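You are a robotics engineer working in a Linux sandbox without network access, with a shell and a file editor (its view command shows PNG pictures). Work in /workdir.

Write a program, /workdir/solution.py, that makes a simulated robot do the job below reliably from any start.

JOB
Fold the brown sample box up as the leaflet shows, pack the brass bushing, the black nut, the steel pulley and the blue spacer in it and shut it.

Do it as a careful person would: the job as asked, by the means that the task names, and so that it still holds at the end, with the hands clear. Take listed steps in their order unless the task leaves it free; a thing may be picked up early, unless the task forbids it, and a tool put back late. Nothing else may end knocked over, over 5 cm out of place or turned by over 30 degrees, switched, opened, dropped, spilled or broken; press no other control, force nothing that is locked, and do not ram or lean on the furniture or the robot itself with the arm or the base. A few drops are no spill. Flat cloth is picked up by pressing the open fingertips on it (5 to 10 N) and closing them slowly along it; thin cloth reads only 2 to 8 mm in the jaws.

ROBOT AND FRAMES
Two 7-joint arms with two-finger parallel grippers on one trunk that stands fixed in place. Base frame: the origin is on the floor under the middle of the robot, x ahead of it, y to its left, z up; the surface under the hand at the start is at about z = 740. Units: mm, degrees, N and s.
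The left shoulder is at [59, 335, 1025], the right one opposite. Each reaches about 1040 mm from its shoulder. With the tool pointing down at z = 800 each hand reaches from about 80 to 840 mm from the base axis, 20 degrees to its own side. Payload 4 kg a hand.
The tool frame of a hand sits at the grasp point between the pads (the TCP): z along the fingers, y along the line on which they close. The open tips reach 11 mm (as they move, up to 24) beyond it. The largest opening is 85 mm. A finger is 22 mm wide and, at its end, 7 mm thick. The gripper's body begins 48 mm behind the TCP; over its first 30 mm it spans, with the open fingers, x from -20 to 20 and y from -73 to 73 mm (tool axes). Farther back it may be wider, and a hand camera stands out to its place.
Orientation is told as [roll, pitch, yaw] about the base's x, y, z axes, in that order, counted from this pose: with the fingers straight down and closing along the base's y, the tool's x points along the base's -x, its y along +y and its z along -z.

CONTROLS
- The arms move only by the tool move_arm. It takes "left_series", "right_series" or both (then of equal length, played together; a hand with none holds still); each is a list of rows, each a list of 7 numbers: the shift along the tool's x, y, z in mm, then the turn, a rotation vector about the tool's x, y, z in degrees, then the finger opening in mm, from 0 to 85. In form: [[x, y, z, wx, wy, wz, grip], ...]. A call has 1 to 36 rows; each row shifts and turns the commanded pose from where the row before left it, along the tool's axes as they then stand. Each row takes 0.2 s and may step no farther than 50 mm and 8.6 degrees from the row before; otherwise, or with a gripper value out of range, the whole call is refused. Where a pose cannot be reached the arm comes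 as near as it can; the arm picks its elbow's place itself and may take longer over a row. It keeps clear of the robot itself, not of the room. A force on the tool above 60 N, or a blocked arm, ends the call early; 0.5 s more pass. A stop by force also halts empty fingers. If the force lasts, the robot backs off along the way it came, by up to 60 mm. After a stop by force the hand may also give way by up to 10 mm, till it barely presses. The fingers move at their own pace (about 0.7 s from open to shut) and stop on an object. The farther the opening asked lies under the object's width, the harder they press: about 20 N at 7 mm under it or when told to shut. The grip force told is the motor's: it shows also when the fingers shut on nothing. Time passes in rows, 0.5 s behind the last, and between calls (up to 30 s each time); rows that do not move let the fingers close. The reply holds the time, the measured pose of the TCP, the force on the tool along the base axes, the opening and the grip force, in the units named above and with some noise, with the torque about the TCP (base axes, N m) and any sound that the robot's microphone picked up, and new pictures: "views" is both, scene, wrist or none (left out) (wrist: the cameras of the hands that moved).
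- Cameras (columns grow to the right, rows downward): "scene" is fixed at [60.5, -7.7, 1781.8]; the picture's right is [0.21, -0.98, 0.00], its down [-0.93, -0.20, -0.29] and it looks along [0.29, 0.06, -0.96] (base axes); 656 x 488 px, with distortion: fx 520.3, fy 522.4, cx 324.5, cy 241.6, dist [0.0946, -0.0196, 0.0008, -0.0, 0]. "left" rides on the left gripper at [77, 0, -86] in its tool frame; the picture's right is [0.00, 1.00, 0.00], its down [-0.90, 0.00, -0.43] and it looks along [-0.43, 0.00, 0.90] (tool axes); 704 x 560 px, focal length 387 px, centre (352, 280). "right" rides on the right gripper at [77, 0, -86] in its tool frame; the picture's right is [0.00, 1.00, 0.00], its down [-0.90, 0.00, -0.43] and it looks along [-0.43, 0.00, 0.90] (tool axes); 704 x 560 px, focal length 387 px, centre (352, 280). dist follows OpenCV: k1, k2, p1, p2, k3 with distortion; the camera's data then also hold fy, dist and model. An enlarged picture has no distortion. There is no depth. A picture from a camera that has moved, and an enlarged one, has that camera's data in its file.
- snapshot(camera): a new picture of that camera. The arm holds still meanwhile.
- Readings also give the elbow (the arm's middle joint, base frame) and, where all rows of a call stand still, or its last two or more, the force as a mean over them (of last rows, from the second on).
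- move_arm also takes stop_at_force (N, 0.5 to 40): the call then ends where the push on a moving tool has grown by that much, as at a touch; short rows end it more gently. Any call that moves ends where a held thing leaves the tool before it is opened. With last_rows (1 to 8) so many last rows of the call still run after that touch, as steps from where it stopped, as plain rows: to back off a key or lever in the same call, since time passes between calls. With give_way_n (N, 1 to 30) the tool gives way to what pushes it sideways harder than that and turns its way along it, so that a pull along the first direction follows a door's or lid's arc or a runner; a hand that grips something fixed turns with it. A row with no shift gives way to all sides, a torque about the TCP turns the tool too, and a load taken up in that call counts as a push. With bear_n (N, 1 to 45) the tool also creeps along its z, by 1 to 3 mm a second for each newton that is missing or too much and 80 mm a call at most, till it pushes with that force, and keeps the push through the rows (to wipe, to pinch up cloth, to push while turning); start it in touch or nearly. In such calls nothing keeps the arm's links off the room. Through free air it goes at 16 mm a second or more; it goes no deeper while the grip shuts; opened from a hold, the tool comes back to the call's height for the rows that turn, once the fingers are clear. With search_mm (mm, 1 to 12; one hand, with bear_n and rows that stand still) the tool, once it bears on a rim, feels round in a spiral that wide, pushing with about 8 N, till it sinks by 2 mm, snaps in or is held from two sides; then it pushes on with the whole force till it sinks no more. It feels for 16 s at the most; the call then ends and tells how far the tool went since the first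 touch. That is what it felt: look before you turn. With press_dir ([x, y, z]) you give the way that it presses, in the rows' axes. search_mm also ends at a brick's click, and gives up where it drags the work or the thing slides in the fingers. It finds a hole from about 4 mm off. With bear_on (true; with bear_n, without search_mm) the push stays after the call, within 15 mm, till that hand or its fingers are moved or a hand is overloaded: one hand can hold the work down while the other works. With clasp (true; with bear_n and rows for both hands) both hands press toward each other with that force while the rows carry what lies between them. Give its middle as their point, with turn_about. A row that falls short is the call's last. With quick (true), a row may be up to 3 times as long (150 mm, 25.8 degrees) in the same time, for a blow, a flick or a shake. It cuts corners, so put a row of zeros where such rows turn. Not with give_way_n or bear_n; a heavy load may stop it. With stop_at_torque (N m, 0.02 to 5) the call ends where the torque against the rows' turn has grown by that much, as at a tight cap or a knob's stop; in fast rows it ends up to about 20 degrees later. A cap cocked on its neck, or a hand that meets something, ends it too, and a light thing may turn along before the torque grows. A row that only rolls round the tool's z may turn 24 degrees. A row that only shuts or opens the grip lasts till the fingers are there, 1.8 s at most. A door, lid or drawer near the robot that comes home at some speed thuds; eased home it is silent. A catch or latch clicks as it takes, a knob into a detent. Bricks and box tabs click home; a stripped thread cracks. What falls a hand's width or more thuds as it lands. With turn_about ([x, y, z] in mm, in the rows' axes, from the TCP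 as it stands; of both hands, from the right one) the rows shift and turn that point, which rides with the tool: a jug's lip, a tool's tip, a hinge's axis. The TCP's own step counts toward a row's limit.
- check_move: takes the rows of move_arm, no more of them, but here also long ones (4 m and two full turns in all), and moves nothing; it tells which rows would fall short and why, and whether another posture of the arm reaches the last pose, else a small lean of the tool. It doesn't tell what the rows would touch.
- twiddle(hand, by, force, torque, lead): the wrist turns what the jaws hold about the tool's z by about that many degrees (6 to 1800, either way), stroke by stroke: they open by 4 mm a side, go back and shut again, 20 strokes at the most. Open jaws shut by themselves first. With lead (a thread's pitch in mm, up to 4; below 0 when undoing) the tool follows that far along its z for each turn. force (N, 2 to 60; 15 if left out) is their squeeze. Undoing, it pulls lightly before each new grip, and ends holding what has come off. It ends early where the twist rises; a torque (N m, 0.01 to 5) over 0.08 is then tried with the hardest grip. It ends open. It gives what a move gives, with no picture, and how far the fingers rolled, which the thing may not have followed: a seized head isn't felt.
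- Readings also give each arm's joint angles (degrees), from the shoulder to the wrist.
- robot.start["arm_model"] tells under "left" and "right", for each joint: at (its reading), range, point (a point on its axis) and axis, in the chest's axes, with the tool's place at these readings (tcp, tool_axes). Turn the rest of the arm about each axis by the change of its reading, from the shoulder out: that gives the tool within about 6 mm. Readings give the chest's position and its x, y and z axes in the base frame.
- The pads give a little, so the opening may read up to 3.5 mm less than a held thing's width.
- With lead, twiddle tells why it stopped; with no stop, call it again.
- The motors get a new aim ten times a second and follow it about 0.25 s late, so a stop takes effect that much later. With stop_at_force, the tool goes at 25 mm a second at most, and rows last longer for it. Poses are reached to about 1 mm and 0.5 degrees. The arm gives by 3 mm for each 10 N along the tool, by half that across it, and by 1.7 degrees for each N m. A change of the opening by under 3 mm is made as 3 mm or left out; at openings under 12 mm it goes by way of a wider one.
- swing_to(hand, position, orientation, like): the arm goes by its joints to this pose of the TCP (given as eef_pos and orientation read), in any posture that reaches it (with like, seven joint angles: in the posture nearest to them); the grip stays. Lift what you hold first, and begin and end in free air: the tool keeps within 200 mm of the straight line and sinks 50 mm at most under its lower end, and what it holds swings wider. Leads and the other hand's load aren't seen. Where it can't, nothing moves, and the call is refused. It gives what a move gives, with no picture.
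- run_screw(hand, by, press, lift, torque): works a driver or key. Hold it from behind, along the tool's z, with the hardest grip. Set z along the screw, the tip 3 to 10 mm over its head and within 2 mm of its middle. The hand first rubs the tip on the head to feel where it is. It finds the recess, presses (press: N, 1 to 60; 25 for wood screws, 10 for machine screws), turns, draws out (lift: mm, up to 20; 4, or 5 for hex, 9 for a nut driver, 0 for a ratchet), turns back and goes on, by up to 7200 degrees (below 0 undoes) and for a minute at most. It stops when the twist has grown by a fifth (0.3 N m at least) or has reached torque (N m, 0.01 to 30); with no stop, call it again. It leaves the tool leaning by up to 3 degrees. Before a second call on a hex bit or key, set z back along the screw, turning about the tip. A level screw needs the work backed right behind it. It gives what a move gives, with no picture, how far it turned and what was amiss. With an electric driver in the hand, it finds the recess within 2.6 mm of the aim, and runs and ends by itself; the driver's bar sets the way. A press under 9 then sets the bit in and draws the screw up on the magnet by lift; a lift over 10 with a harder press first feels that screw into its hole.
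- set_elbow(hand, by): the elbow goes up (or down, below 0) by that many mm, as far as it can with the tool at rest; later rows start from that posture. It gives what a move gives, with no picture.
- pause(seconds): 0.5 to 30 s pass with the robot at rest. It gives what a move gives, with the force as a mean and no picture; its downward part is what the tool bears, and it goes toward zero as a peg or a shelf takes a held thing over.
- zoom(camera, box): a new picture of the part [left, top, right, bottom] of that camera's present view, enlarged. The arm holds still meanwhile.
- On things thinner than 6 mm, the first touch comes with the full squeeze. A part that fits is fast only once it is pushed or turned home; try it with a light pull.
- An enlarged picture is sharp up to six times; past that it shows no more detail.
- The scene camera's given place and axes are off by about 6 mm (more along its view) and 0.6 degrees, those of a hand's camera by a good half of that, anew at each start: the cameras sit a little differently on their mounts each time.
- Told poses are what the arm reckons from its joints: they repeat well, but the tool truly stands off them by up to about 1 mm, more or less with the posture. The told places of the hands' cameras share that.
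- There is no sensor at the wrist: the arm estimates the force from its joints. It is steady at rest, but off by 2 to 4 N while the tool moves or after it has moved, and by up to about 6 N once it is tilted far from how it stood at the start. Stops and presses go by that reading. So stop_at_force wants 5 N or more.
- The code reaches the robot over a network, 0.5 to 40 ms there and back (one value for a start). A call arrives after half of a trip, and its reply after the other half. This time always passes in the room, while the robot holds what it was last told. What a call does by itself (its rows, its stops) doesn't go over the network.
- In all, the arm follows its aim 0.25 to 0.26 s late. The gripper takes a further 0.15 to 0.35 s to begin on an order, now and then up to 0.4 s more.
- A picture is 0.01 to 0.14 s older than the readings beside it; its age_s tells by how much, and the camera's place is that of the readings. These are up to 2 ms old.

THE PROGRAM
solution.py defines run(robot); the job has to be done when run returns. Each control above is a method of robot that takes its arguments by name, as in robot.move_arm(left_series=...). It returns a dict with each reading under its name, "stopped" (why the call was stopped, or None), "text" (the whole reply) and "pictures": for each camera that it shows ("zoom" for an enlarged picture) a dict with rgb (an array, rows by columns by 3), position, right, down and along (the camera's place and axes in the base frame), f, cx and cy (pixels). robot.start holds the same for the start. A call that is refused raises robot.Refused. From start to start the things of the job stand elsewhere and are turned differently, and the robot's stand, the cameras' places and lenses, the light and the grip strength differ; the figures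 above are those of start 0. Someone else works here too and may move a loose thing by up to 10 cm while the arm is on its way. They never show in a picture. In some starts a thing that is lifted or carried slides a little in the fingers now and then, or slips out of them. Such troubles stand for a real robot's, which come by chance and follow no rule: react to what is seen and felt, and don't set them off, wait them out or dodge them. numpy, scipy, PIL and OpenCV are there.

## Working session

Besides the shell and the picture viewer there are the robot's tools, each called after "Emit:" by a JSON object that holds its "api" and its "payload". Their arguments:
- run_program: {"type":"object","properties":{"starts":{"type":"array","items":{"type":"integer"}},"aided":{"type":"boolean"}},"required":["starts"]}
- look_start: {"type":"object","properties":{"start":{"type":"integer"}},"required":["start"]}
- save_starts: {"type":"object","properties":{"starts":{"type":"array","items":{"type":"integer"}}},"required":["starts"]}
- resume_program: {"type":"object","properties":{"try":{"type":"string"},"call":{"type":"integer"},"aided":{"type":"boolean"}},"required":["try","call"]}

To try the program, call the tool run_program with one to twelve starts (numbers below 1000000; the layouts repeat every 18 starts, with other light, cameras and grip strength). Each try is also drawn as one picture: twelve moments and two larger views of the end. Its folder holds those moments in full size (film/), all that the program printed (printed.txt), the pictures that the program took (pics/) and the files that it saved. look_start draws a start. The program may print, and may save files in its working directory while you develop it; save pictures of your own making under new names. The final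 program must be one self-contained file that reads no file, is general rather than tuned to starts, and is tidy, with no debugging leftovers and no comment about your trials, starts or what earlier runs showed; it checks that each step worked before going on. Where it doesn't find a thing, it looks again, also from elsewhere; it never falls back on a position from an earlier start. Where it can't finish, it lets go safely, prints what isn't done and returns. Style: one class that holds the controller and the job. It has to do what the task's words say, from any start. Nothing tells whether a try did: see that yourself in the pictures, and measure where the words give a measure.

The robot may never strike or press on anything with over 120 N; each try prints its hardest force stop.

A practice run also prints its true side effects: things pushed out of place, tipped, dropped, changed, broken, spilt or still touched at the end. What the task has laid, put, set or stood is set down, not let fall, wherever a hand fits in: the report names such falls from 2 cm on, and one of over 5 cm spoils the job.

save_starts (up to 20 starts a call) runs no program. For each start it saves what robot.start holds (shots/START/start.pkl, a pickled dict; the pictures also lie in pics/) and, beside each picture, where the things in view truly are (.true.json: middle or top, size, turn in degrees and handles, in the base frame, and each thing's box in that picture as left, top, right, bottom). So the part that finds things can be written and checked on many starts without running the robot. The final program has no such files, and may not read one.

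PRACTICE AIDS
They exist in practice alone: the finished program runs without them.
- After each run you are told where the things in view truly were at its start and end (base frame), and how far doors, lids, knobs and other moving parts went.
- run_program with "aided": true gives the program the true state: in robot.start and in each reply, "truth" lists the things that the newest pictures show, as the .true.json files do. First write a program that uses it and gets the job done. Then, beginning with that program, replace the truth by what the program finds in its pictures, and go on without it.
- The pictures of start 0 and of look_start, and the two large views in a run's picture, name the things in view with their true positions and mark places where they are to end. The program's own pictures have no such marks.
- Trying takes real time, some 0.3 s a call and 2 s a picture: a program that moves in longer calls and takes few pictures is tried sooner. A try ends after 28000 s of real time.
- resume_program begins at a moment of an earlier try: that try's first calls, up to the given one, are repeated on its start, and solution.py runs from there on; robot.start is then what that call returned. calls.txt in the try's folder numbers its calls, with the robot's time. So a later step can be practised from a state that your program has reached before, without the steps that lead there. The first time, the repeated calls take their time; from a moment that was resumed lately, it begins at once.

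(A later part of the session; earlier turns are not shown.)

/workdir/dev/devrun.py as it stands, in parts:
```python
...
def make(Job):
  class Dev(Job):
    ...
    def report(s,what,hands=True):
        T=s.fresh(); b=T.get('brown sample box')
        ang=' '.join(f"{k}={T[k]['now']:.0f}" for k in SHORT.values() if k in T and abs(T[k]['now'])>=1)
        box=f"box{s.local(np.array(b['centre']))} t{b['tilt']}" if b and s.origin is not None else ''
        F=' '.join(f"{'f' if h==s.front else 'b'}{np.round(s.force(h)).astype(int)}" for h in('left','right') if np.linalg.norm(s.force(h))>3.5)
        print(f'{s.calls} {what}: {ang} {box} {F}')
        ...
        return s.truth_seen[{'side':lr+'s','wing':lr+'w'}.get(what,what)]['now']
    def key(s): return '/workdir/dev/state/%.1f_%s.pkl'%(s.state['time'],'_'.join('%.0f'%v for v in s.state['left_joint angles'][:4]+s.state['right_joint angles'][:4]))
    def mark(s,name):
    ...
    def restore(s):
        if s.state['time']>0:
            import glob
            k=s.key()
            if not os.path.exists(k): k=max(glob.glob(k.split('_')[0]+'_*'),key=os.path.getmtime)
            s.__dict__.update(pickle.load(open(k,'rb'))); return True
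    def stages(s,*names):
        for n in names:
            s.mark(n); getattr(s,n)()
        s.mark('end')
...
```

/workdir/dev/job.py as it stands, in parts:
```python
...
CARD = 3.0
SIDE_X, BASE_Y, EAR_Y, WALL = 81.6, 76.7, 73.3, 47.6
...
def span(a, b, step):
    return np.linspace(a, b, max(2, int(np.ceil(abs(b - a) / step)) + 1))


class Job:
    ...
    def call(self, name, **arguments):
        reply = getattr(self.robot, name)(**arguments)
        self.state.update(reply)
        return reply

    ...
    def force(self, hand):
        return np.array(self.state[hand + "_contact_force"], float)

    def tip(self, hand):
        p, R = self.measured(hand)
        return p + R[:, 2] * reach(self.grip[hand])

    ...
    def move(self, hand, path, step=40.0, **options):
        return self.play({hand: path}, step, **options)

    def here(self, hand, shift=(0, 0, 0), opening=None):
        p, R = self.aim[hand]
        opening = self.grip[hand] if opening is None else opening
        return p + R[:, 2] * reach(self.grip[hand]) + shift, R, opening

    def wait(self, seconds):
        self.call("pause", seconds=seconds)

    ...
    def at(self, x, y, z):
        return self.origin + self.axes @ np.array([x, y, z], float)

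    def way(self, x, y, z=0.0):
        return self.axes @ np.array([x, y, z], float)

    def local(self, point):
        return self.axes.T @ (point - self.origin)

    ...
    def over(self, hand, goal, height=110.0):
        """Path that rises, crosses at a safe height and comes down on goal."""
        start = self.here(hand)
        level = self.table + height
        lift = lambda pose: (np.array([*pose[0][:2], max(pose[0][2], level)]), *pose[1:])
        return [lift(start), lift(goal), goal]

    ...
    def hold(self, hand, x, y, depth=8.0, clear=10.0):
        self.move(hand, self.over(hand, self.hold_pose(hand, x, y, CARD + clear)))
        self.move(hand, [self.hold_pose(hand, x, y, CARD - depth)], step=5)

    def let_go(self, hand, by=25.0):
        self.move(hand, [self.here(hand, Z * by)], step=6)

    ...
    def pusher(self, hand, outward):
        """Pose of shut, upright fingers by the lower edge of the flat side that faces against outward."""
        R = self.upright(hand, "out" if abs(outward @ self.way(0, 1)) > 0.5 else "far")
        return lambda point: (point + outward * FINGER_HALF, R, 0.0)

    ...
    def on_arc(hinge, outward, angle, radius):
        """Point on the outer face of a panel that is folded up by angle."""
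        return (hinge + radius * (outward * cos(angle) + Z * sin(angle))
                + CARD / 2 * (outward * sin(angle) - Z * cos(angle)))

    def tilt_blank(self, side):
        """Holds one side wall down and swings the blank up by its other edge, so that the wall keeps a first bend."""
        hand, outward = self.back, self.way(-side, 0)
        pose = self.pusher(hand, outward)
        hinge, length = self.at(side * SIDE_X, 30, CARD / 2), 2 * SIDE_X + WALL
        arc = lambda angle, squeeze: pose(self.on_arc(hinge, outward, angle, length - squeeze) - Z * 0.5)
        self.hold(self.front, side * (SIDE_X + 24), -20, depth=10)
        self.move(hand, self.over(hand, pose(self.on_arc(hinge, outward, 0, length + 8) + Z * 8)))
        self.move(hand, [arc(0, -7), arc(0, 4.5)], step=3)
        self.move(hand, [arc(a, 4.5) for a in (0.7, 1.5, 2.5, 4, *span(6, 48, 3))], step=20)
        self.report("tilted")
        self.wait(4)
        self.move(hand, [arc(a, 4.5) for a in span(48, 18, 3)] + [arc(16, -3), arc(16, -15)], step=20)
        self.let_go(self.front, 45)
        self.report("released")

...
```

```bash
cd /workdir; cat dev/lib.py; cat dev/cat.py; cat runs/018_start12/printed.txt; ls runs/018_start12 runs/018_start12/film
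```

```text
import numpy as np, time, pickle, cv2
from scipy.spatial.transform import Rotation as Rot, Slerp
np.set_printoptions(precision=1, suppress=True, linewidth=160)
R0=np.diag([-1.,1,-1])
def rpy2R(o): return Rot.from_euler('xyz',o,degrees=True).as_matrix()@R0
def R2rpy(R): return Rot.from_matrix(R@R0).as_euler('xyz',degrees=True)
def rot(axis,deg):
    a=np.array(axis,float); return Rot.from_rotvec(a/np.linalg.norm(a)*np.radians(deg)).as_matrix()
def unit(v): v=np.array(v,float); return v/np.linalg.norm(v)
X,Y,Z=np.eye(3)
def frame(z,x=None,y=None):
    z=unit(z)
    if x is not None:
        x=unit(np.array(x,float)-np.dot(x,z)*z); y=np.cross(z,x)
    else:
        y=unit(np.array(y,float)-np.dot(y,z)*z); x=np.cross(y,z)
    return np.column_stack([x,y,z])
class Dev:
    def __init__(s,robot):
        s.r=robot; s.last=robot.start; s.truth={}; s.cmd={}; s.grip={}
        s.note(robot.start)
        for h in('left','right'):
            s.cmd[h]=s.pose(h); s.grip[h]=float(np.clip(s.last[h+'_width'],0,85))
            if s.grip[h]<2: s.grip[h]=0.
    def note(s,r):
        s.last={**s.last,**r}
        for t in r.get('truth',[]) or []: s.truth[t['name'].replace('brown sample box','box').replace('box ','')]=dict(t,time=r.get('time'))
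        return r
    def pose(s,h): return np.array(s.last[h+'_eef_pos'],float), rpy2R(s.last[h+'_orientation'])
    def force(s,h): return np.array(s.last[h+'_contact_force'],float)
    def sync(s,h): s.cmd[h]=s.pose(h)
    def rows(s,h,way,step=40,turn=8):
        p,R=s.cmd[h]; g=s.grip[h]; out=[]
        for w in way:
            p1=p if w[0] is None else np.array(w[0],float); R1=R if len(w)<2 or w[1] is None else w[1]
            g1=g if len(w)<3 or w[2] is None else w[2]
            rv=Rot.from_matrix(R.T@R1).as_rotvec(degrees=True)
            n=max(1,int(np.ceil(max(np.linalg.norm(p1-p)/step,np.linalg.norm(rv)/turn)-1e-6)))
            d=(p1-p)/n
            for k in range(n):
                row=[*(R.T@d),*(rv/n),float(g1)]
                p=p+d; R=R@Rot.from_rotvec(rv/n,degrees=True).as_matrix()
                out.append((row,p,R))
            g=g1
        return out
    def go(s,left=None,right=None,step=40,turn=8,say=None,**kw):
        ser={h:s.rows(h,w,step,turn) for h,w in(('left',left),('right',right)) if w is not None}
        n=max(len(v) for v in ser.values())
        for h,v in ser.items():
            while len(v)<n: v.append(([0,0,0,0,0,0,v[-1][0][6]],v[-1][1],v[-1][2]))
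        for i in range(0,n,36):
            r=s.note(s.r.move_arm(**{h+'_series':[[float(x) for x in q[0]] for q in v[i:i+36]] for h,v in ser.items()},**kw))
            for h,v in ser.items():
                q=v[i:i+36][-1]; s.cmd[h]=(q[1],q[2]); s.grip[h]=q[0][6]
            if r['stopped']: break
        extra=[l for l in r['text'].split('\n') if not any(l.startswith(k) for k in('time','left_','right_','chest','left joints','right joints','hardest','stops so','stopped in'))]
        for h in ser:
            e=s.pose(h)[0]-s.cmd[h][0]
            if say is not None or r['stopped'] or np.linalg.norm(e)>4:
                print(f"[{r['time']:.1f}] {say} {h} p={s.pose(h)[0]} err={e} F={s.force(h)} w={s.last[h+'_width']}",(r['stopped'] or '')[:70],*[e for e in extra if e])
            if r['stopped'] or 'bear_n' in kw: s.sync(h)
        return r
    def m(s,h,*way,**kw): return s.go(**{h:list(way)},**kw)
    def swing(s,h,p,R,like=None):
        kw={} if like is None else dict(like=like)
        r=s.note(s.r.swing_to(hand=h,position=[float(x) for x in p],orientation=[float(x) for x in R2rpy(R)],**kw)); s.sync(h); return r
    def snap(s,cam='scene'): return s.note(s.r.snapshot(camera=cam))
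    def zoom(s,cam,box): return s.note(s.r.zoom(camera=cam,box=[float(x) for x in box]))
    def angles(s):
        t=s.last.get('time')
        print('   angles',{k:v['now'] for k,v in s.truth.items() if 'now' in v and v['time']==t}, 'box',[s.truth['box'].get(k) for k in('centre','yaw','tilt')] if 'box' in s.truth and s.truth['box']['time']==t else None)
    def boxframe(s):
        b=s.truth['box']; return np.array([*b['centre'][:2],740.]), rot(Z,b['yaw'])
def project(pic,P):
    d=np.atleast_2d(P)-np.array(pic['position']); z=d@np.array(pic['along']); x=d@np.array(pic['right'])/z; y=d@np.array(pic['down'])/z
    if pic.get('dist') is not None:
        k1,k2,p1,p2,k3=pic['dist']; r2=x*x+y*y; k=1+k1*r2+k2*r2*r2+k3*r2**3
        x,y=x*k+2*p1*x*y+p2*(r2+2*x*x), y*k+p1*(r2+2*y*y)+2*p2*x*y
    return np.stack([pic['cx']+pic['f']*x,pic['cy']+pic.get('fy',pic['f'])*y],-1)
def ortho(pic,o,ax,ay,xr,yr,res):
    xs=np.arange(xr[0],xr[1],res); ys=np.arange(yr[0],yr[1],res)
    P=np.array(o)+xs[None,:,None]*np.array(ax)+ys[:,None,None]*np.array(ay)
    uv=project(pic,P.reshape(-1,3)).reshape(len(ys),len(xs),2).astype(np.float32)
    return cv2.remap(pic['rgb'],uv[...,0],uv[...,1],cv2.INTER_LINEAR)
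def loadpic(path):
    import json
    d=json.load(open(path.replace('.png','.json'))); d['rgb']=cv2.imread(path)[...,::-1].copy(); return d

class Kin:
    def __init__(s,m,chest=(0,0,1024.8)):
        s.at=np.array(m['at']); s.rng=np.array(m['range']); s.pt=np.array(m['point'])+chest; s.ax=np.array(m['axis']); s.ax/=np.linalg.norm(s.ax,axis=1)[:,None]
        s.tcp=np.array(m['tcp'])+chest; s.R=np.array(m['tool_axes']).T
    def fk(s,q):
        R=np.eye(3); t=np.zeros(3); pts=[]; axs=[]
        for Rk,p,a in zip(Rot.from_rotvec(s.ax*np.radians(np.array(q)-s.at)[:,None]).as_matrix(),s.pt,s.ax):
            pts.append(R@p+t); axs.append(R@a); t=t+R@(p-Rk@p); R=R@Rk
        return R@s.tcp+t,R@s.R,np.array(pts),np.array(axs)
    def ik(s,p,R,q0,ey=None):
        q=np.array(q0,float)
        for it in range(60):
            p1,R1,pts,axs=s.fk(q)
            e=np.r_[p-p1,300*Rot.from_matrix(R@R1.T).as_rotvec()]
            J=np.vstack([np.cross(axs,p1-pts).T,300*axs.T])
            if ey is not None:
                Je=np.zeros(7); Je[:3]=np.cross(axs[:3],pts[3]-pts[:3])[:,1]
                J=np.vstack([J,0.3*Je]); e=np.r_[e,0.3*(ey-pts[3,1])]
            if np.linalg.norm(e)<0.1: break
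            dq=np.degrees(J.T@np.linalg.solve(J@J.T+100*np.eye(len(e)),e))
            q=np.clip(q+dq*min(1,20/np.abs(dq).max()),s.rng[:,0]+3,s.rng[:,1]-3)
        return q,np.linalg.norm(e[:6]),pts
    def best(s,p,R,ey):
        out=[]
        for j7 in(-120,0,120):
            q,e,pts=s.ik(p,R,[15,25,-10,90,0,70,j7],ey); out.append((e+abs(q[6])*0.01,q,e,pts))
        return min(out,key=lambda a:a[0])[1:]
def _sw(s,h,p,R,ey=None):
    if not hasattr(s,'kin'):
        m=pickle.load(open('/workdir/shots/0/start.pkl','rb'))['arm_model']; s.kin={k:Kin(v) for k,v in m.items()}
    q,e,pts=s.kin[h].best(p,R,(330 if h=='left' else -330) if ey is None else ey)
    r=s.swing(h,p,R,like=[float(x) for x in q])
    print(f"[{r['time']:.1f}] swing",h,'want',q,round(e,1),'got',r[h+'_joint angles'],r[h+'_elbow'],r['stopped'] or '')
Dev.sw=_sw
def _angles(s,*names):
    T=s.last.get('truth') or []
    print('   ',{t['name'][17:]:t['now'] for t in T if 'now' in t and 'sample' in t['name'] and (abs(t['now'])>0.5)},[(t['centre'],t['yaw'],t['tilt']) for t in T if t['name']=='brown sample box'])
Dev.angles=_angles
def ext(w): return 11+np.sqrt(57.5**2-(37-(85-w)/2)**2)-44
import sys,glob,cv2,numpy as np
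run=glob.glob(f'/workdir/runs/{sys.argv[1]}_*')[0]
fs=sorted(f for f in glob.glob(run+'/pics/*.png') if '/000_' not in f)
a=int(sys.argv[2]) if len(sys.argv)>2 else 0; b=int(sys.argv[3]) if len(sys.argv)>3 else len(fs)
w=int(sys.argv[4]) if len(sys.argv)>4 else 600
print(len(fs)); fs=fs[a:b]; print([f.split('/')[-1][:-4] for f in fs])
ims=[cv2.resize(cv2.imread(f),(w,int(w*.78)),interpolation=cv2.INTER_AREA) for f in fs]
for i,f in zip(ims,fs): cv2.putText(i,f.split('/')[-1][:-4],(4,16),0,0.5,(0,255,255),1)
n=min(1800//w,len(ims))
while len(ims)%n: ims.append(ims[0]*0)
cv2.imwrite('/workdir/pics/a.png',np.vstack([np.hstack(ims[k:k+n]) for k in range(0,len(ims),n)]))
== unwind @call 0 t=0
== observe @call 1 t=5
2 seen:  box[ 0.  -0.3  0.7] t0 
== drag @call 2 t=5
5 dragged:  box[-1.  8.  1.] t0 f[-2 -4  7] b[-1 -4 11]
8 seen:  box[-0.3 -0.3  1.7] t0 
== bend_sides @call 8 t=14
13 tilted:  box[1.7 0.7 1.7] t0 f[-2  1 14]
16 released:  box[0.7 0.7 0.7] t0 
18 seen:  box[-0.   0.3  0.7] t0 
23 tilted: Ls=9 Rs=45 fw=3 bw=15 box[-25.    1.   59.7] t46 f[-4  1 26] b[7 0 3]
26 released: Ls=1 Rs=18 box[-1.   0.3  0.7] t0 
28 seen: Rw=1 box[-0.3  0.3  0.7] t0 
== fold_sides @call 28 t=69
33 folded: Rs=18 box[-0.3  0.3  0.7] t0 f[-5  1 19]
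34 back: Rs=18 box[-0.3  1.3  0.7] t0 f[-5  1 18]
37 seen: Rw=1 box[-0.  -0.3  0.7] t0 
42 folded: Rs=135 box[ 1.  -0.3  0.7] t0 f[-2  0 17] b[-2  0  5]
43 back: Rs=79 box[ 1.  -0.3  0.7] t0 f[-2  0 17]
46 seen: Rw=1 box[ 0.3 -0.3  0.7] t0 
== fold_ears @call 46 t=131
51 ear over: Rs=79 box[ 0.3 -0.3  0.7] t0 f[-2  0 17]
52 ear back: Rs=79 box[ 0.3 -0.3  0.7] t0 f[-2  0 17]
55 ear over: Rs=76 Rbe=162 Rw=1 box[ 3.3 -1.3  0.7] t0 f[ 0  0 17]
56 ear back: Rs=74 Rbe=100 Rw=1 box[ 3.3 -1.3  0.7] t0 f[ 0  0 17]
59 seen: Rbe=95 Rw=1 box[-0.   0.3  0.7] t0 
64 ear over: Rs=74 Rbe=95 box[-0.   0.3  0.7] t0 b[-4 -1 18]
65 ear back: Rs=74 Rbe=95 box[ 0.  -0.7  0.7] t0 f[-2 -3  3] b[-4 -2 18]
68 ear over: Rs=77 Rfe=155 Rbe=95 box[ 0.  -0.7  0.7] t0 f[0 1 4] b[-4 -1 18]
69 ear back: Rs=76 Rfe=97 Rbe=95 box[ 0.  -0.7  0.7] t0 b[-3 -1 18]
72 seen: Rfe=91 Rbe=95 Rw=1 box[ 0.  -0.3  1.7] t0 
== end @call 72 t=216
runs/018_start12:
calls.txt
film
film.png
pics
printed.txt
solution.py

runs/018_start12/film:
00_0s.png
01_11s.png
02_28s.png
03_42s.png
04_63s.png
05_75s.png
06_101s.png
07_122s.png
08_138s.png
09_168s.png
10_196s.png
11_215s.png
```

View /workdir/runs/018_start12/film.png

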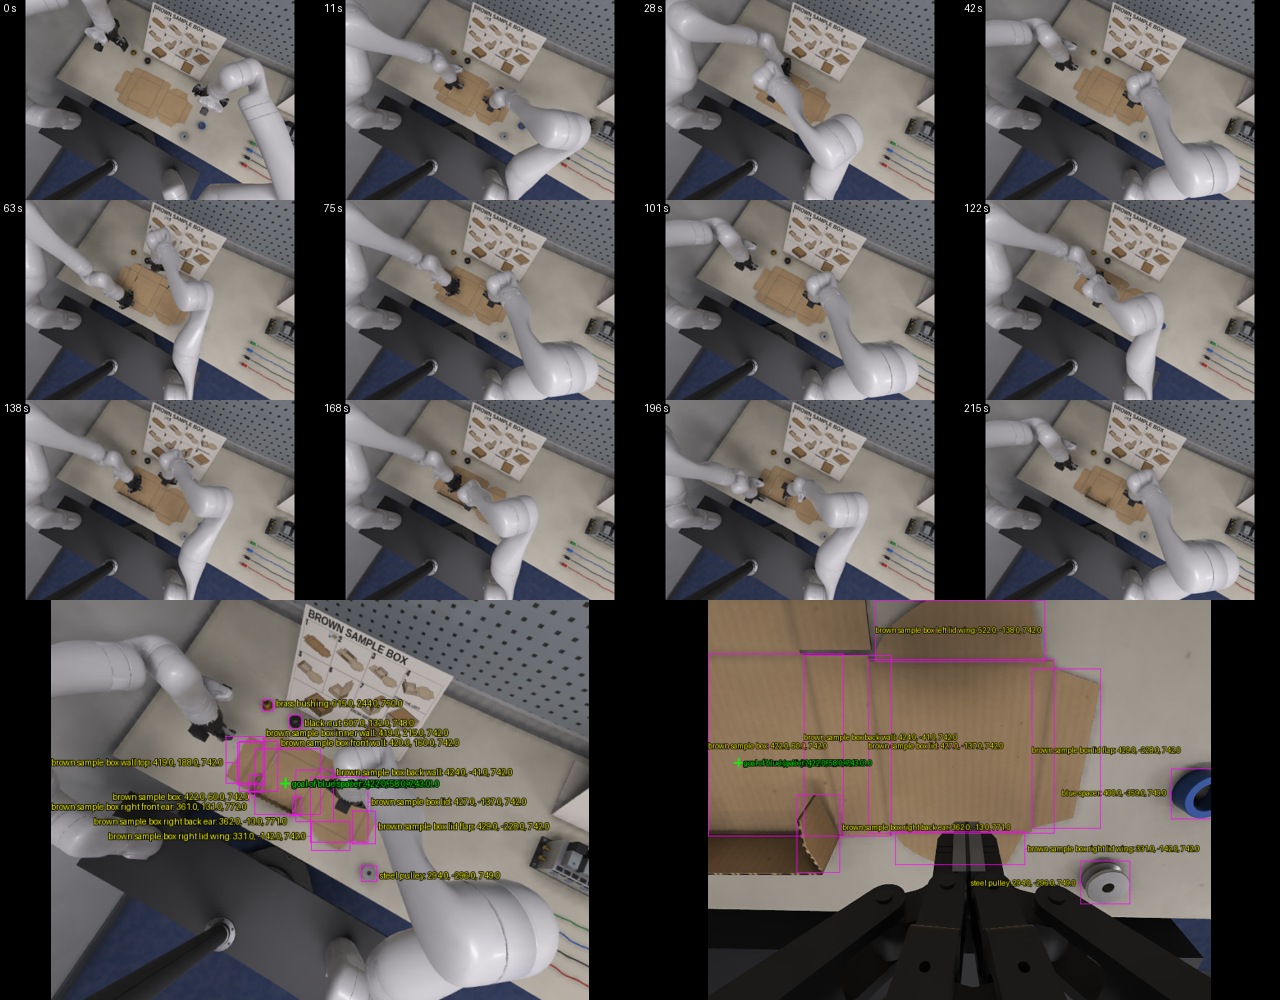

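```bash
cd /workdir; ls pics; cat runs/018_start12/calls.txt | head -40 | cut -c1-200; cat shots/12/pics/000_scene.true.json | head -c 5000
```

```text
a.png
sheet0.png
sheet1.png
sheet2.png
1 5.2 s move_arm
2 5.2 s snapshot
3 8.1 s move_arm
4 9.4 s move_arm
5 10.7 s move_arm
6 12.0 s move_arm
7 14.2 s move_arm
8 14.2 s snapshot
9 17.9 s move_arm
10 19.4 s move_arm
11 22.1 s move_arm
12 24.0 s move_arm
13 28.3 s move_arm
14 32.9 s pause
15 36.0 s move_arm
16 38.1 s move_arm
17 41.8 s move_arm
18 41.8 s snapshot
19 45.6 s move_arm
20 46.9 s move_arm
21 49.6 s move_arm
22 51.5 s move_arm
23 55.8 s move_arm
24 60.3 s pause
25 63.4 s move_arm
26 65.6 s move_arm
27 69.3 s move_arm
28 69.3 s snapshot
29 73.8 s move_arm
30 75.1 s move_arm
31 77.6 s move_arm
32 85.0 s move_arm
33 91.5 s pause
34 94.0 s move_arm
35 96.5 s move_arm
36 101.2 s move_arm
37 101.2 s snapshot
38 105.0 s move_arm
39 106.3 s move_arm
40 109.0 s move_arm
{"time_s": 0.0, "things": [{"name": "brown sample box", "centre": [414.0, 45.0, 741.0], "size": [163.0, 153.0, 3.0], "yaw": -178.0, "tilt": 0, "foot_top_z": [740.0, 743.0], "box": [249, 186, 331, 267]}, {"name": "brass bushing", "centre": [615.0, 244.0, 750.0], "size": [38.0, 38.0, 20.0], "yaw": 145.0, "tilt": 0, "foot_top_z": [740.0, 760.0], "box": [257, 121, 270, 135]}, {"name": "brown sample box inside", "top": [414.0, 43.0, 743.0], "size": [136.0, 116.0], "yaw": -178.0}, {"name": "black nut", "centre": [607.0, 132.0, 748.0], "size": [40.0, 40.0, 17.0], "yaw": -98.0, "tilt": 0, "foot_top_z": [740.0, 757.0], "box": [290, 140, 305, 156]}, {"name": "steel pulley", "centre": [294.0, -296.0, 749.0], "size": [44.0, 44.0, 18.0], "yaw": -67.0, "tilt": 0, "foot_top_z": [740.0, 758.0], "box": [378, 324, 397, 343]}, {"name": "blue spacer", "centre": [400.0, -359.0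, 749.0], "size": [42.0, 42.0, 18.0], "yaw": 98.0, "tilt": 0, "foot_top_z": [740.0, 758.0], "box": [421, 297, 439, 316]}, {"name": "brown sample box lid flap", "centre": [422.0, -242.0, 741.0], "handles": [[422.0, -255.0, 741.0]], "moves": "turns", "axis": [-1.0, -0.03, 0.0], "pivot": [421.0, -223.0, 741.0], "now": 0.0, "shut_open": [90.0, 0.0], "box": [371, 248, 408, 302]}, {"name": "brown sample box left front ear", "centre": [517.0, 150.0, 741.0], "handles": [[506.0, 172.0, 741.0]], "moves": "turns", "axis": [1.0, 0.03, 0.0], "pivot": [518.0, 121.0, 741.0], "now": -0.0, "shut_open": [90.0, 0.0], "box": [262, 165, 289, 185]}, {"name": "brown sample box left lid wing", "centre": [515.0, -152.0, 741.0], "handles": [[529.0, -163.0, 741.0]], "moves": "turns", "axis": [0.03, -1.0, 0.0], "pivot": [496.0, -149.0, 741.0], "now": 0.0, "shut_open": [90.0, 0.0], "box": [349, 217, 396, 245]}, {"name": "brown sample box lid", "centre": [419.0, -151.0, 741.0], "moves": "turns", "axis": [-1.0, -0.03, 0.0], "pivot": [417.0, -80.0, 741.0], "now": 0.0, "shut_open": [90.0, 0.0], "box": [320, 222, 397, 301]}, {"name": "brown sample box inner wall", "centre": [410.0, 200.0, 741.0], "handles": [[409.0, 215.0, 741.0]], "moves": "turns", "axis": [1.0, 0.03, 0.0], "pivot": [411.0, 176.0, 741.0], "now": 0.0, "shut_open": [90.0, 0.0], "box": [216, 171, 261, 229]}, {"name": "brown sample box wall top", "centre": [411.0, 173.0, 741.0], "moves": "turns", "axis": [1.0, 0.03, 0.0], "pivot": [411.0, 169.0, 741.0], "now": -0.0, "shut_open": [90.0, 0.0], "box": [231, 178, 263, 230]}, {"name": "brown sample box front wall", "centre": [411.0, 146.0, 741.0], "moves": "turns", "axis": [1.0, 0.03, 0.0], "pivot": [412.0, 121.0, 741.0], "now": -0.0, "shut_open": [90.0, 0.0], "box": [232, 178, 279, 240]}, {"name":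 "brown sample box right lid wing", "centre": [324.0, -157.0, 741.0], "handles": [[311.0, -168.0, 741.0]], "moves": "turns", "axis": [-0.03, 1.0, 0.0], "pivot": [342.0, -154.0, 741.0], "now": 0.0, "shut_open": [90.0, 0.0], "box": [321, 275, 368, 311]}, {"name": "brown sample box left side", "centre": [520.0, 48.0, 741.0], "moves": "turns", "axis": [0.03, -1.0, 0.0], "pivot": [496.0, 47.0, 741.0], "now": -0.0, "shut_open": [90.0, 0.0], "box": [281, 172, 339, 211]}, {"name": "brown sample box back wall", "centre": [417.0, -56.0, 741.0], "moves": "turns", "axis": [-1.0, -0.03, 0.0], "pivot": [416.0, -32.0, 741.0], "now": -0.0, "shut_open": [90.0, 0.0], "box": [302, 211, 347, 276]}]}
```

```bash
cd /workdir; cat > solution.py <<'E'
import sys; sys.path.insert(0,'/workdir/dev')
import job, devrun
from job import *
def run(robot):
    j=devrun.make(job.Job)(robot); j.restore()
    s=j; side=1
    def st(w):
        print(w,*[f"{h}: tip{s.local(s.tip(h))} aim{s.local(s.here(h)[0])} F{s.force(h)}" for h in (s.front,s.back)])
    hand, outward = s.back, s.way(-side, 0)
    pose = s.pusher(hand, outward)
    hinge, length = s.at(side * SIDE_X, 30, CARD / 2), 2 * SIDE_X + WALL
    arc = lambda angle, squeeze: pose(s.on_arc(hinge, outward, angle, length - squeeze) - Z * 0.5)
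    s.hold(s.front, side * (SIDE_X + 24), -20, depth=10); st('held')
    s.wait(1); st('held')
    s.move(hand, s.over(hand, pose(s.on_arc(hinge, outward, 0, length + 8) + Z * 8))); st('over')
    s.move(hand, [arc(0, -7)], step=3); st('down')
    s.wait(1); st('down')
    s.move(hand, [arc(0, 4.5)], step=3); st('in')
    s.wait(1); st('in')
    for a in (0.7,1.5,2.5,4):
        s.move(hand,[arc(a,4.5)]); s.call('snapshot',camera='scene'); st(str(a)); s.report('')
E
```

```text
(no output)
```

Emit:
{"api": "resume_program", "payload": {"try": "018_start12", "call": 8, "aided": true}}

```text
start 12: the program ran to its end; ended at 32 s after 16 calls; force stops 0; side effects: sample box right side is still touched; sample box left side is still touched; picture: runs/019_start12/film.png
truly, at the start (base frame, mm): brown sample box middle [414.0, 45.0, 741.0], turned -178.0 degrees; brass bushing middle [615.0, 244.0, 750.0], turned 145.0 degrees; brown sample box inside top [414.0, 43.0, 743.0], turned -178.0 degrees; black nut middle [607.0, 132.0, 748.0], turned -98.0 degrees; steel pulley middle [294.0, -296.0, 749.0], turned -67.0 degrees; blue spacer middle [400.0, -359.0, 749.0], turned 98.0 degrees; brown sample box lid flap middle [422.0, -242.0, 741.0], turned to 0.0 degrees (shut 90.0, open 0.0); brown sample box left front ear middle [517.0, 150.0, 741.0], turned to -0.0 degrees (shut 90.0, open 0.0); brown sample box left lid wing middle [515.0, -152.0, 741.0], turned to 0.0 degrees (shut 90.0, open 0.0); brown sample box lid middle [419.0, -151.0, 741.0], turned to 0.0 degrees (shut 90.0, open 0.0); brown sample box inner wall middle [410.0, 200.0, 741.0], turned to 0.0 degrees (shut 90.0, open 0.0); brown sample box wall top middle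 [411.0, 173.0, 741.0], turned to -0.0 degrees (shut 90.0, open 0.0); brown sample box front wall middle [411.0, 146.0, 741.0], turned to -0.0 degrees (shut 90.0, open 0.0); brown sample box right lid wing middle [324.0, -157.0, 741.0], turned to 0.0 degrees (shut 90.0, open 0.0); brown sample box left side middle [520.0, 48.0, 741.0], turned to -0.0 degrees (shut 90.0, open 0.0); brown sample box back wall middle [417.0, -56.0, 741.0], turned to -0.0 degrees (shut 90.0, open 0.0)
truly, at the end (base frame, mm): brown sample box middle [420.0, 58.0, 747.0], turned -179.0 degrees; brass bushing middle [615.0, 244.0, 750.0], turned 145.0 degrees; brown sample box inside top [420.0, 56.0, 748.0], turned -179.0 degrees; black nut middle [607.0, 132.0, 748.0], turned -98.0 degrees; blue spacer middle [400.0, -359.0, 749.0], turned 98.0 degrees; brown sample box left side middle [525.0, 60.0, 741.0], turned to 3.5 degrees (shut 90.0, open 0.0); brown sample box right side middle [314.0, 57.0, 753.0], turned to 0.6 degrees (shut 90.0, open 0.0); brown sample box right back ear middle [316.0, -43.0, 753.0], turned to 0.1 degrees (shut 90.0, open 0.0); brown sample box left front ear middle [524.0, 162.0, 742.0], turned to 0.1 degrees (shut 90.0, open 0.0); brown sample box left back ear middle [527.0, -41.0, 742.0], turned to 0.1 degrees (shut 90.0, open 0.0); brown sample box front wall middle [419.0, 159.0, 747.0], turned to 0.1 degrees (shut 90.0, open 0.0); brown sample box right front ear middle [313.0, 159.0, 753.0], turned to 0.0 degrees (shut 90.0, open 0.0); brown sample box wall top middle [418.0, 186.0, 747.0], turned to -0.0 degrees (shut 90.0, open 0.0); brown sample box back wall middle [421.0, -43.0, 747.0], turned to 1.2 degrees (shut 90.0, open 0.0); brown sample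 box inner wall middle [418.0, 213.0, 747.0], turned to -0.0 degrees (shut 90.0, open 0.0); brown sample box left lid wing middle [518.0, -140.0, 743.0], turned to 0.2 degrees (shut 90.0, open 0.0)
truly, parts that move: brown sample box lid flap turns from 90 (shut) to 0 (open) degrees: 0 at the start, 0 to 0.1 on the way, 0.1 at the end; brown sample box left front ear turns from 90 (shut) to 0 (open) degrees: -0 at the start, -0 to 0.1 on the way, 0.1 at the end; brown sample box left lid wing turns from 90 (shut) to 0 (open) degrees: 0 at the start, 0 to 0.2 on the way, 0.2 at the end; brown sample box lid turns from 90 (shut) to 0 (open) degrees: 0 at the start, 0 to 0 on the way, 0 at the end; brown sample box inner wall turns from 90 (shut) to 0 (open) degrees: 0 at the start, 0 to 0 on the way, -0 at the end; brown sample box wall top turns from 90 (shut) to 0 (open) degrees: -0 at the start, -0 to -0 on the way, -0 at the end; brown sample box front wall turns from 90 (shut) to 0 (open) degrees: -0 at the start, -0 to 0.1 on the way, 0.1 at the end; brown sample box right lid wing turns from 90 (shut) to 0 (open) degrees: 0 at the start, 0 to 0.2 on the way, 0.2 at the end
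held left: tip[105.1  -9.1   5.4] aim[105.6  -9.8  -2.9] F[-5.   1.9 15.9] right: tip[ -0.4 194.9 130.4] aim[ -0.  193.7 129.7] F[-0.2  0.9  0.6]
held left: tip[105.1  -9.    5.4] aim[105.6  -9.8  -2.9] F[-4.8  2.  15.9] right: tip[ -0.3 194.8 130.5] aim[ -0.  193.7 129.7] F[0.  0.9 0.7]
over left: tip[105.2  -9.    5.4] aim[105.6  -9.8  -2.9] F[-4.9  1.9 15.8] right: tip[-148.8   30.5    9.2] aim[-148.2   30.     8. ] F[-0.4  1.   0.6]
down left: tip[105.2  -9.    5.4] aim[105.6  -9.8  -2.9] F[-4.8  1.9 15.8] right: tip[-147.7   30.6    0.2] aim[-147.2   30.    -0.5] F[-1.4  0.6  1. ]
down left: tip[105.2  -9.    5.4] aim[105.6  -9.8  -2.9] F[-4.7  1.9 15.8] right: tip[-147.8   30.5    0.3] aim[-147.2   30.    -0.5] F[-1.8  0.9  1. ]
in left: tip[105.9  -8.7   5.6] aim[105.6  -9.8  -2.9] F[-2.7  0.8 15.1] right: tip[-138.5   31.2    0.3] aim[-135.7   30.    -0.5] F[-4.1 -0.8  1. ]
in left: tip[105.9  -8.7   5.6] aim[105.6  -9.8  -2.9] F[-2.6  0.8 15.2] right: tip[-138.5   31.1    0.2] aim[-135.7   30.    -0.5] F[-4.3 -0.6  1.3]
0.7 left: tip[106.1  -8.7   5.6] aim[105.6  -9.8  -2.9] F[-2.6  0.7 15.3] right: tip[-138.4   31.5    1.6] aim[-135.7   30.     2. ] F[-3.4  1.1  0. ]
18 :  box[1.7 0.7 1.7] t0 f[-3  1 15] b[-3  1  0]
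1.5 left: tip[106.1  -8.7   5.6] aim[105.6  -9.8  -2.9] F[-2.4  0.8 15.3] right: tip[-138.4   31.5    4.4] aim[-135.7   30.     4.9] F[-3.4 -0.5 -0.4]
20 : Ls=1 box[1.7 0.7 2.7] t1 f[-2  1 15]
2.5 left: tip[106.2  -8.7   5.6] aim[105.6  -9.8  -2.9] F[-2.3  0.8 15.1] right: tip[-138.2   31.2    8.3] aim[-135.6   30.     8.5] F[-3.4  0.2 -0.8]
22 : Ls=2 box[1.7 0.7 4.7] t2 f[-2  1 15]
4 left: tip[106.2  -8.7   5.6] aim[105.6  -9.8  -2.9] F[-2.2  0.7 15.1] right: tip[-137.9   31.4   13.9] aim[-135.3   30.    13.9] F[-4.  -0.5  0.3]
24 : Ls=4 bw=1 box[1.7 0.7 6.7] t4 f[-2  1 15] b[-4  0  0]
```

```bash
cd /workdir; cat > solution.py <<'E'
import sys; sys.path.insert(0,'/workdir/dev')
import job, devrun
from job import *
def run(robot):
    j=devrun.make(job.Job)(robot); j.restore()
    s=j; side=1
    hand, outward = s.back, s.way(-side, 0)
    pose = s.pusher(hand, outward)
    hinge, length = s.at(side * SIDE_X, 30, CARD / 2), 2 * SIDE_X + WALL
    s.hold(s.front, side * (SIDE_X + 24), -20, depth=11)
    s.move(hand, s.over(hand, pose(s.on_arc(hinge, outward, 0, length + 8) + Z * 8)))
    for dz in (-2,-0.5,1):
      for sq in (3,4.5,7,10):
        arc = lambda angle, squeeze: pose(s.on_arc(hinge, outward, angle, length - squeeze) + Z * dz)
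        s.move(hand, [arc(0, -7)], step=3); f0=s.force(hand); z0=s.local(s.tip(hand))[2]
        s.move(hand, [arc(0, sq)], step=3); f1=s.force(hand); e=s.local(s.tip(hand))-s.local(s.here(hand)[0])
        s.move(hand, [arc(a, sq) for a in (0.7, 1.5, 2.5, 4, 6, 8)], step=20)
        s.call('snapshot',camera='scene'); s.report(f'dz {dz} sq {sq} z0 {z0:.1f} f0 {f0} f1 {f1} e{e}')
        s.move(hand, [arc(4, 0),arc(2, -7)], step=20)
E
```

```text
(no output)
```

Emit:
{"api": "resume_program", "payload": {"try": "018_start12", "call": 8, "aided": true}}

```text
start 12: the program ran to its end; ended at 86 s after 63 calls; force stops 0; side effects: sample box left side is still touched; picture: runs/020_start12/film.png
truly, at the start (base frame, mm): brown sample box middle [414.0, 45.0, 741.0], turned -178.0 degrees; brass bushing middle [615.0, 244.0, 750.0], turned 145.0 degrees; brown sample box inside top [414.0, 43.0, 743.0], turned -178.0 degrees; black nut middle [607.0, 132.0, 748.0], turned -98.0 degrees; steel pulley middle [294.0, -296.0, 749.0], turned -67.0 degrees; blue spacer middle [400.0, -359.0, 749.0], turned 98.0 degrees; brown sample box lid flap middle [422.0, -242.0, 741.0], turned to 0.0 degrees (shut 90.0, open 0.0); brown sample box left front ear middle [517.0, 150.0, 741.0], turned to -0.0 degrees (shut 90.0, open 0.0); brown sample box left lid wing middle [515.0, -152.0, 741.0], turned to 0.0 degrees (shut 90.0, open 0.0); brown sample box lid middle [419.0, -151.0, 741.0], turned to 0.0 degrees (shut 90.0, open 0.0); brown sample box inner wall middle [410.0, 200.0, 741.0], turned to 0.0 degrees (shut 90.0, open 0.0); brown sample box wall top middle [411.0, 173.0, 741.0], turned to -0.0 degrees (shut 90.0, open 0.0); brown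 sample box front wall middle [411.0, 146.0, 741.0], turned to -0.0 degrees (shut 90.0, open 0.0); brown sample box right lid wing middle [324.0, -157.0, 741.0], turned to 0.0 degrees (shut 90.0, open 0.0); brown sample box left side middle [520.0, 48.0, 741.0], turned to -0.0 degrees (shut 90.0, open 0.0); brown sample box back wall middle [417.0, -56.0, 741.0], turned to -0.0 degrees (shut 90.0, open 0.0)
truly, at the end (base frame, mm): brown sample box middle [424.0, 55.0, 741.0], turned -178.0 degrees; brown sample box inside top [424.0, 54.0, 743.0], turned -178.0 degrees; black nut middle [607.0, 132.0, 748.0], turned -98.0 degrees; steel pulley middle [294.0, -296.0, 749.0], turned -67.0 degrees; blue spacer middle [400.0, -359.0, 749.0], turned 98.0 degrees; brown sample box left side middle [529.0, 60.0, 741.0], turned to -0.0 degrees (shut 90.0, open 0.0); brown sample box right side middle [318.0, 51.0, 742.0], turned to 0.3 degrees (shut 90.0, open 0.0); brown sample box left front ear middle [525.0, 162.0, 742.0], turned to 0.2 degrees (shut 90.0, open 0.0); brown sample box right back ear middle [323.0, -49.0, 742.0], turned to -0.0 degrees (shut 90.0, open 0.0); brown sample box left back ear middle [533.0, -40.0, 742.0], turned to 0.1 degrees (shut 90.0, open 0.0); brown sample box front wall middle [419.0, 156.0, 742.0], turned to 0.3 degrees (shut 90.0, open 0.0); brown sample box right front ear middle [314.0, 153.0, 742.0], turned to -0.0 degrees (shut 90.0, open 0.0); brown sample box wall top middle [418.0, 184.0, 742.0], turned to -0.0 degrees (shut 90.0, open 0.0); brown sample box back wall middle [428.0, -45.0, 742.0], turned to 0.0 degrees (shut 90.0, open 0.0); brown sample box inner wall middle [417.0, 210.0, 742.0], turned to -0.0 degrees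 (shut 90.0, open 0.0); brown sample box left lid wing middle [527.0, -140.0, 742.0], turned to 0.6 degrees (shut 90.0, open 0.0)
truly, parts that move: brown sample box lid flap turns from 90 (shut) to 0 (open) degrees: 0 at the start, 0 to 0.1 on the way, 0.1 at the end; brown sample box left front ear turns from 90 (shut) to 0 (open) degrees: -0 at the start, -0 to 0.2 on the way, 0.2 at the end; brown sample box left lid wing turns from 90 (shut) to 0 (open) degrees: 0 at the start, 0 to 0.6 on the way, 0.6 at the end; brown sample box lid turns from 90 (shut) to 0 (open) degrees: 0 at the start, 0 to 0 on the way, 0 at the end; brown sample box inner wall turns from 90 (shut) to 0 (open) degrees: 0 at the start, 0 to 0 on the way, -0 at the end; brown sample box wall top turns from 90 (shut) to 0 (open) degrees: -0 at the start, -0 to -0 on the way, -0 at the end; brown sample box front wall turns from 90 (shut) to 0 (open) degrees: -0 at the start, -0 to 0.6 on the way, 0.3 at the end; brown sample box right lid wing turns from 90 (shut) to 0 (open) degrees: 0 at the start, 0 to 0.2 on the way, 0.2 at the end
15 dz -2 sq 3 z0 0.1 f0 [-0.7 -0.2  4.8] f1 [-4.4  0.8  5.8] e[-2.2  0.3  2.2]: Ls=7 Rs=2 bw=2 box[ 1.7  0.7 10.7] t7 f[-4  2 18] b[-4  0  1]
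20 dz -2 sq 4.5 z0 0.1 f0 [ 0.  -1.6  5.8] f1 [-3.8 -0.5  6.7] e[-2.8  0.4  2.3]: Ls=7 Rs=1 bw=2 box[ 2.7  0.7 10.7] t7 f[-3  1 17]
25 dz -2 sq 7 z0 0.3 f0 [-0.8  0.4  4.9] f1 [-6.6  1.4  5.6] e[-4.4  0.3  2.1]: Ls=7 Rs=2 bw=2 box[ 3.7  1.7 10.7] t7 f[ 0  1 17] b[-6  1  0]
30 dz -2 sq 10 z0 0.2 f0 [-0.2 -0.8  2.8] f1 [-8.5  0.5  4.9] e[-5.6  0.6  2.3]: Ls=7 Rs=2 bw=2 box[ 5.6  2.7 10.7] t7 f[ 2  1 16] b[-7  0  0]
35 dz -0.5 sq 3 z0 0.9 f0 [-0.2  0.6  0.5] f1 [0.  0.8 0.6] e[-0.1  0.8  0.9]: Rs=1 box[4.6 2.7 1.7] t0 f[ 2  1 16]
40 dz -0.5 sq 4.5 z0 0.9 f0 [0.5 0.1 0.4] f1 [-0.4  1.1  0.4] e[0.7 0.6 1.3]: Rs=1 box[4.6 2.7 1.7] t0 f[ 2  1 16]
45 dz -0.5 sq 7 z0 0.3 f0 [-0.2  1.6  0.1] f1 [-3.4  0.7  0.9] e[-1.1  0.4  1. ]: Ls=7 Rs=2 bw=2 box[ 5.6  2.7 11.7] t7 f[ 2  1 16] b[-4  1  0]
50 dz -0.5 sq 10 z0 1.2 f0 [-0.5  0.1  0.1] f1 [-7.8 -0.1  1.1] e[-4.   0.3  0.8]: Ls=7 Rs=2 bw=2 box[ 5.6  2.7 11.7] t7 f[ 2  1 16] b[-5  1  0]
55 dz 1 sq 3 z0 2.6 f0 [-0.7  0.4  1.3] f1 [-0.4  0.4  0.1] e[0.4 0.  1.5]: Rs=1 box[5.6 2.7 1.7] t0 f[ 2  1 16]
60 dz 1 sq 4.5 z0 2.7 f0 [0.6 2.2 0.4] f1 [0.1 1.4 0.2] e[1.  0.9 1.5]: Rs=1 box[5.6 2.7 1.7] t0 f[ 2  1 16]
65 dz 1 sq 7 z0 3.0 f0 [-1.2  0.3  1. ] f1 [-3.1  0.7 -0.6] e[-0.8  0.1  1.2]:  box[5.6 2.7 1.7] t0 f[ 2  1 16]
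70 dz 1 sq 10 z0 2.9 f0 [2.1 0.5 1. ] f1 [-6.2 -0.7  0.2] e[-3.6  0.6  1. ]:  box[5.6 3.7 0.7] t0 f[ 2  1 16]
```

```bash
cd /workdir; python - <<'E'
s=open('dev/job.py').read()
old=s[s.index("        arc = lambda angle, squeeze: pose(self.on_arc(hinge, outward, angle, length - squeeze) - Z * 0.5)"):s.index("        self.let_go(self.front, 45)")]
new='''        arc = lambda angle, squeeze: pose(self.on_arc(hinge, outward, angle, length - squeeze) - Z * 2.5)
        self.hold(self.front, side * (SIDE_X + 24), -20, depth=12)
        self.move(hand, self.over(hand, pose(self.on_arc(hinge, outward, 0, length + 8) + Z * 8)))
        self.move(hand, [arc(0, -7), arc(0, 6)], step=3)
        self.move(hand, [arc(a, np.interp(a, [5, 25], [6, 4])) for a in (0.7, 1.5, 2.5, 4, *span(6, 48, 3))], step=20)
        self.report("tilted")
        self.wait(4)
        self.move(hand, [arc(a, 4) for a in span(48, 18, 3)] + [arc(16, -3), arc(16, -15)], step=20)
'''
s=s.replace(old,new)
open('dev/job.py','w').write(s)
E
cat > solution.py <<'E'
import sys; sys.path.insert(0,'/workdir/dev')
import job, devrun
def run(robot):
    j=devrun.make(job.Job)(robot); j.restore()
    j.stages('bend_sides','fold_sides','fold_ears')
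E
```

```text
(no output)
```

Emit:
{"api": "resume_program", "payload": {"try": "018_start12", "call": 8, "aided": true}}

```text
start 12: the program ran to its end; ended at 215 s after 64 calls; force stops 0; side effects: none; picture: runs/021_start12/film.png
truly, at the start (base frame, mm): brown sample box middle [414.0, 45.0, 741.0], turned -178.0 degrees; brass bushing middle [615.0, 244.0, 750.0], turned 145.0 degrees; brown sample box inside top [414.0, 43.0, 743.0], turned -178.0 degrees; black nut middle [607.0, 132.0, 748.0], turned -98.0 degrees; steel pulley middle [294.0, -296.0, 749.0], turned -67.0 degrees; blue spacer middle [400.0, -359.0, 749.0], turned 98.0 degrees; brown sample box lid flap middle [422.0, -242.0, 741.0], turned to 0.0 degrees (shut 90.0, open 0.0); brown sample box left front ear middle [517.0, 150.0, 741.0], turned to -0.0 degrees (shut 90.0, open 0.0); brown sample box left lid wing middle [515.0, -152.0, 741.0], turned to 0.0 degrees (shut 90.0, open 0.0); brown sample box lid middle [419.0, -151.0, 741.0], turned to 0.0 degrees (shut 90.0, open 0.0); brown sample box inner wall middle [410.0, 200.0, 741.0], turned to 0.0 degrees (shut 90.0, open 0.0); brown sample box wall top middle [411.0, 173.0, 741.0], turned to -0.0 degrees (shut 90.0, open 0.0); brown sample box front wall middle [411.0, 146.0, 741.0], turned to -0.0 degrees (shut 90.0, open 0.0); brown sample box right lid wing middle [324.0, -157.0, 741.0], turned to 0.0 degrees (shut 90.0, open 0.0); brown sample box left side middle [520.0, 48.0, 741.0], turned to -0.0 degrees (shut 90.0, open 0.0); brown sample box back wall middle [417.0, -56.0, 741.0], turned to -0.0 degrees (shut 90.0, open 0.0)
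truly, at the end (base frame, mm): brown sample box middle [423.0, 58.0, 741.0], turned -178.0 degrees; brass bushing middle [615.0, 244.0, 750.0], turned 145.0 degrees; brown sample box inside top [424.0, 57.0, 743.0], turned -178.0 degrees; black nut middle [607.0, 132.0, 748.0], turned -98.0 degrees; steel pulley middle [294.0, -296.0, 749.0], turned -67.0 degrees; blue spacer middle [400.0, -359.0, 749.0], turned 98.0 degrees; brown sample box lid middle [429.0, -138.0, 742.0], turned to -0.0 degrees (shut 90.0, open 0.0); brown sample box inner wall middle [419.0, 214.0, 742.0], turned to 0.0 degrees (shut 90.0, open 0.0); brown sample box wall top middle [420.0, 187.0, 741.0], turned to 0.0 degrees (shut 90.0, open 0.0); brown sample box lid flap middle [432.0, -229.0, 742.0], turned to 0.1 degrees (shut 90.0, open 0.0); brown sample box front wall middle [420.0, 159.0, 741.0], turned to -0.0 degrees (shut 90.0, open 0.0); brown sample box right lid wing middle [334.0, -144.0, 742.0], turned to 1.2 degrees (shut 90.0, open 0.0); brown sample box right front ear middle [362.0, 129.0, 772.0], turned to 91.2 degrees (shut 90.0, open 0.0); brown sample box left lid wing middle [525.0, -138.0, 742.0], turned to 1.1 degrees (shut 90.0, open 0.0); brown sample box back wall middle [427.0, -42.0, 742.0], turned to 0.0 degrees (shut 90.0, open 0.0); brown sample box right back ear middle [364.0, -13.0, 772.0], turned to 96.9 degrees (shut 90.0, open 0.0)
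truly, parts that move: brown sample box lid flap turns from 90 (shut) to 0 (open) degrees: 0 at the start, 0 to 0.1 on the way, 0.1 at the end; brown sample box left front ear turns from 90 (shut) to 0 (open) degrees: -0 at the start, -0 to 0.2 on the way, 0.2 at the end; brown sample box left lid wing turns from 90 (shut) to 0 (open) degrees: 0 at the start, 0 to 1.2 on the way, 1.1 at the end; brown sample box lid turns from 90 (shut) to 0 (open) degrees: 0 at the start, -0.1 to 0 on the way, -0 at the end; brown sample box inner wall turns from 90 (shut) to 0 (open) degrees: 0 at the start, 0 to 0 on the way, 0 at the end; brown sample box wall top turns from 90 (shut) to 0 (open) degrees: -0 at the start, -0 to -0 on the way, 0 at the end; brown sample box front wall turns from 90 (shut) to 0 (open) degrees: -0 at the start, -0 to 3.8 on the way, -0 at the end; brown sample box right lid wing turns from 90 (shut) to 0 (open) degrees: 0 at the start, 0 to 1.4 on the way, 1.2 at the end
== bend_sides @call 8 t=14
13 tilted: Lw=1 box[1.7 0.7 1.7] t0 f[-3  3 19]
16 released:  box[0.7 0.7 0.7] t0 
18 seen: Lw=1 box[-0.3 -0.3  0.7] t0 
23 tilted: Ls=9 Rs=45 fw=4 bw=15 box[-25.4   1.2  58.7] t45 f[-3  2 30] b[6 0 4]
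26 released: Ls=2 Rs=18 box[-1.3  0.6  0.7] t0 
28 seen: Lw=1 Rw=1 box[-0.3 -0.3  0.7] t0 
== fold_sides @call 28 t=70
33 folded: Rs=18 box[-0.3  0.7  0.7] t0 f[-3  1 19]
34 back: Rs=18 box[-0.3  0.7  0.7] t0 f[-3  1 19]
37 seen: Lw=1 Rw=1 box[ 0.3 -0.3  0.7] t0 
42 folded: Rs=133 box[1.3 0.7 0.7] t0 f[ 0  1 16] b[-1  1  5]
43 back: Rs=78 box[1.3 0.7 0.7] t0 f[ 0  0 16]
46 seen: Lw=1 Rw=1 box[ 0.  -0.3  0.7] t0 
== fold_ears @call 46 t=131
51 ear over: Rs=78 box[-0.   0.7  0.7] t0 f[-2  1 18]
52 ear back: Rs=78 Lw=1 box[-0.   0.7  0.7] t0 f[-2  1 18]
55 ear over: Rs=74 Rbe=165 Rw=1 box[ 5.  -2.3  0.7] t0 f[ 1  2 17]
56 ear back: Rs=72 Rbe=100 Rw=1 box[ 5.  -2.3  0.7] t0 f[ 1  2 17]
59 seen: Rbe=97 Lw=1 Rw=1 box[-0.   0.3  0.7] t0 
64 ear over: Rs=72 Rbe=97 box[-0.   0.3  0.7] t0 b[-4 -1 18]
65 ear back: Rs=72 Rbe=97 box[-0.   0.3  0.7] t0 b[-4 -1 18]
68 ear over: Rs=75 Rfe=155 Rbe=97 box[ 1.  -0.6  0.7] t0 b[-4 -1 17]
69 ear back: Rs=75 Rfe=99 Rbe=97 box[ 1.  -0.6  0.7] t0 b[-4 -1 18]
72 seen: Rfe=91 Rbe=97 Lw=1 Rw=1 box[-0.3  0.3  0.7] t0 
== end @call 72 t=215
```

```bash
cd /workdir; cat > solution.py <<'E'
import sys; sys.path.insert(0,'/workdir/dev')
import job, devrun
from job import *
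def run(robot):
    j=devrun.make(job.Job)(robot); j.restore()
    s=j; side=1
    def st(w):
        s.call('snapshot',camera='scene')
        s.report(str(w)+f" tip{s.local(s.tip(s.back))} aim{s.local(s.here(s.back)[0])} F{s.force(s.back)}")
    hand, outward = s.back, s.way(-side, 0)
    pose = s.pusher(hand, outward)
    hinge, length = s.at(side * SIDE_X, 30, CARD / 2), 2 * SIDE_X + WALL
    arc = lambda angle, squeeze: pose(s.on_arc(hinge, outward, angle, length - squeeze) - Z * 2.5)
    s.hold(s.front, side * (SIDE_X + 24), -20, depth=12)
    s.move(hand, s.over(hand, pose(s.on_arc(hinge, outward, 0, length + 8) + Z * 8)))
    s.move(hand, [arc(0, -7), arc(0, 6)], step=3); st('in')
    A=(0.7, 1.5, 2.5, 4, *span(6, 48, 3))
    for k in range(0,len(A),4):
        s.move(hand, [arc(a, np.interp(a, [5, 25], [6, 4])) for a in A[k:k+4]], step=20); st(A[k:k+4][-1])
E
```

```text
(no output)
```

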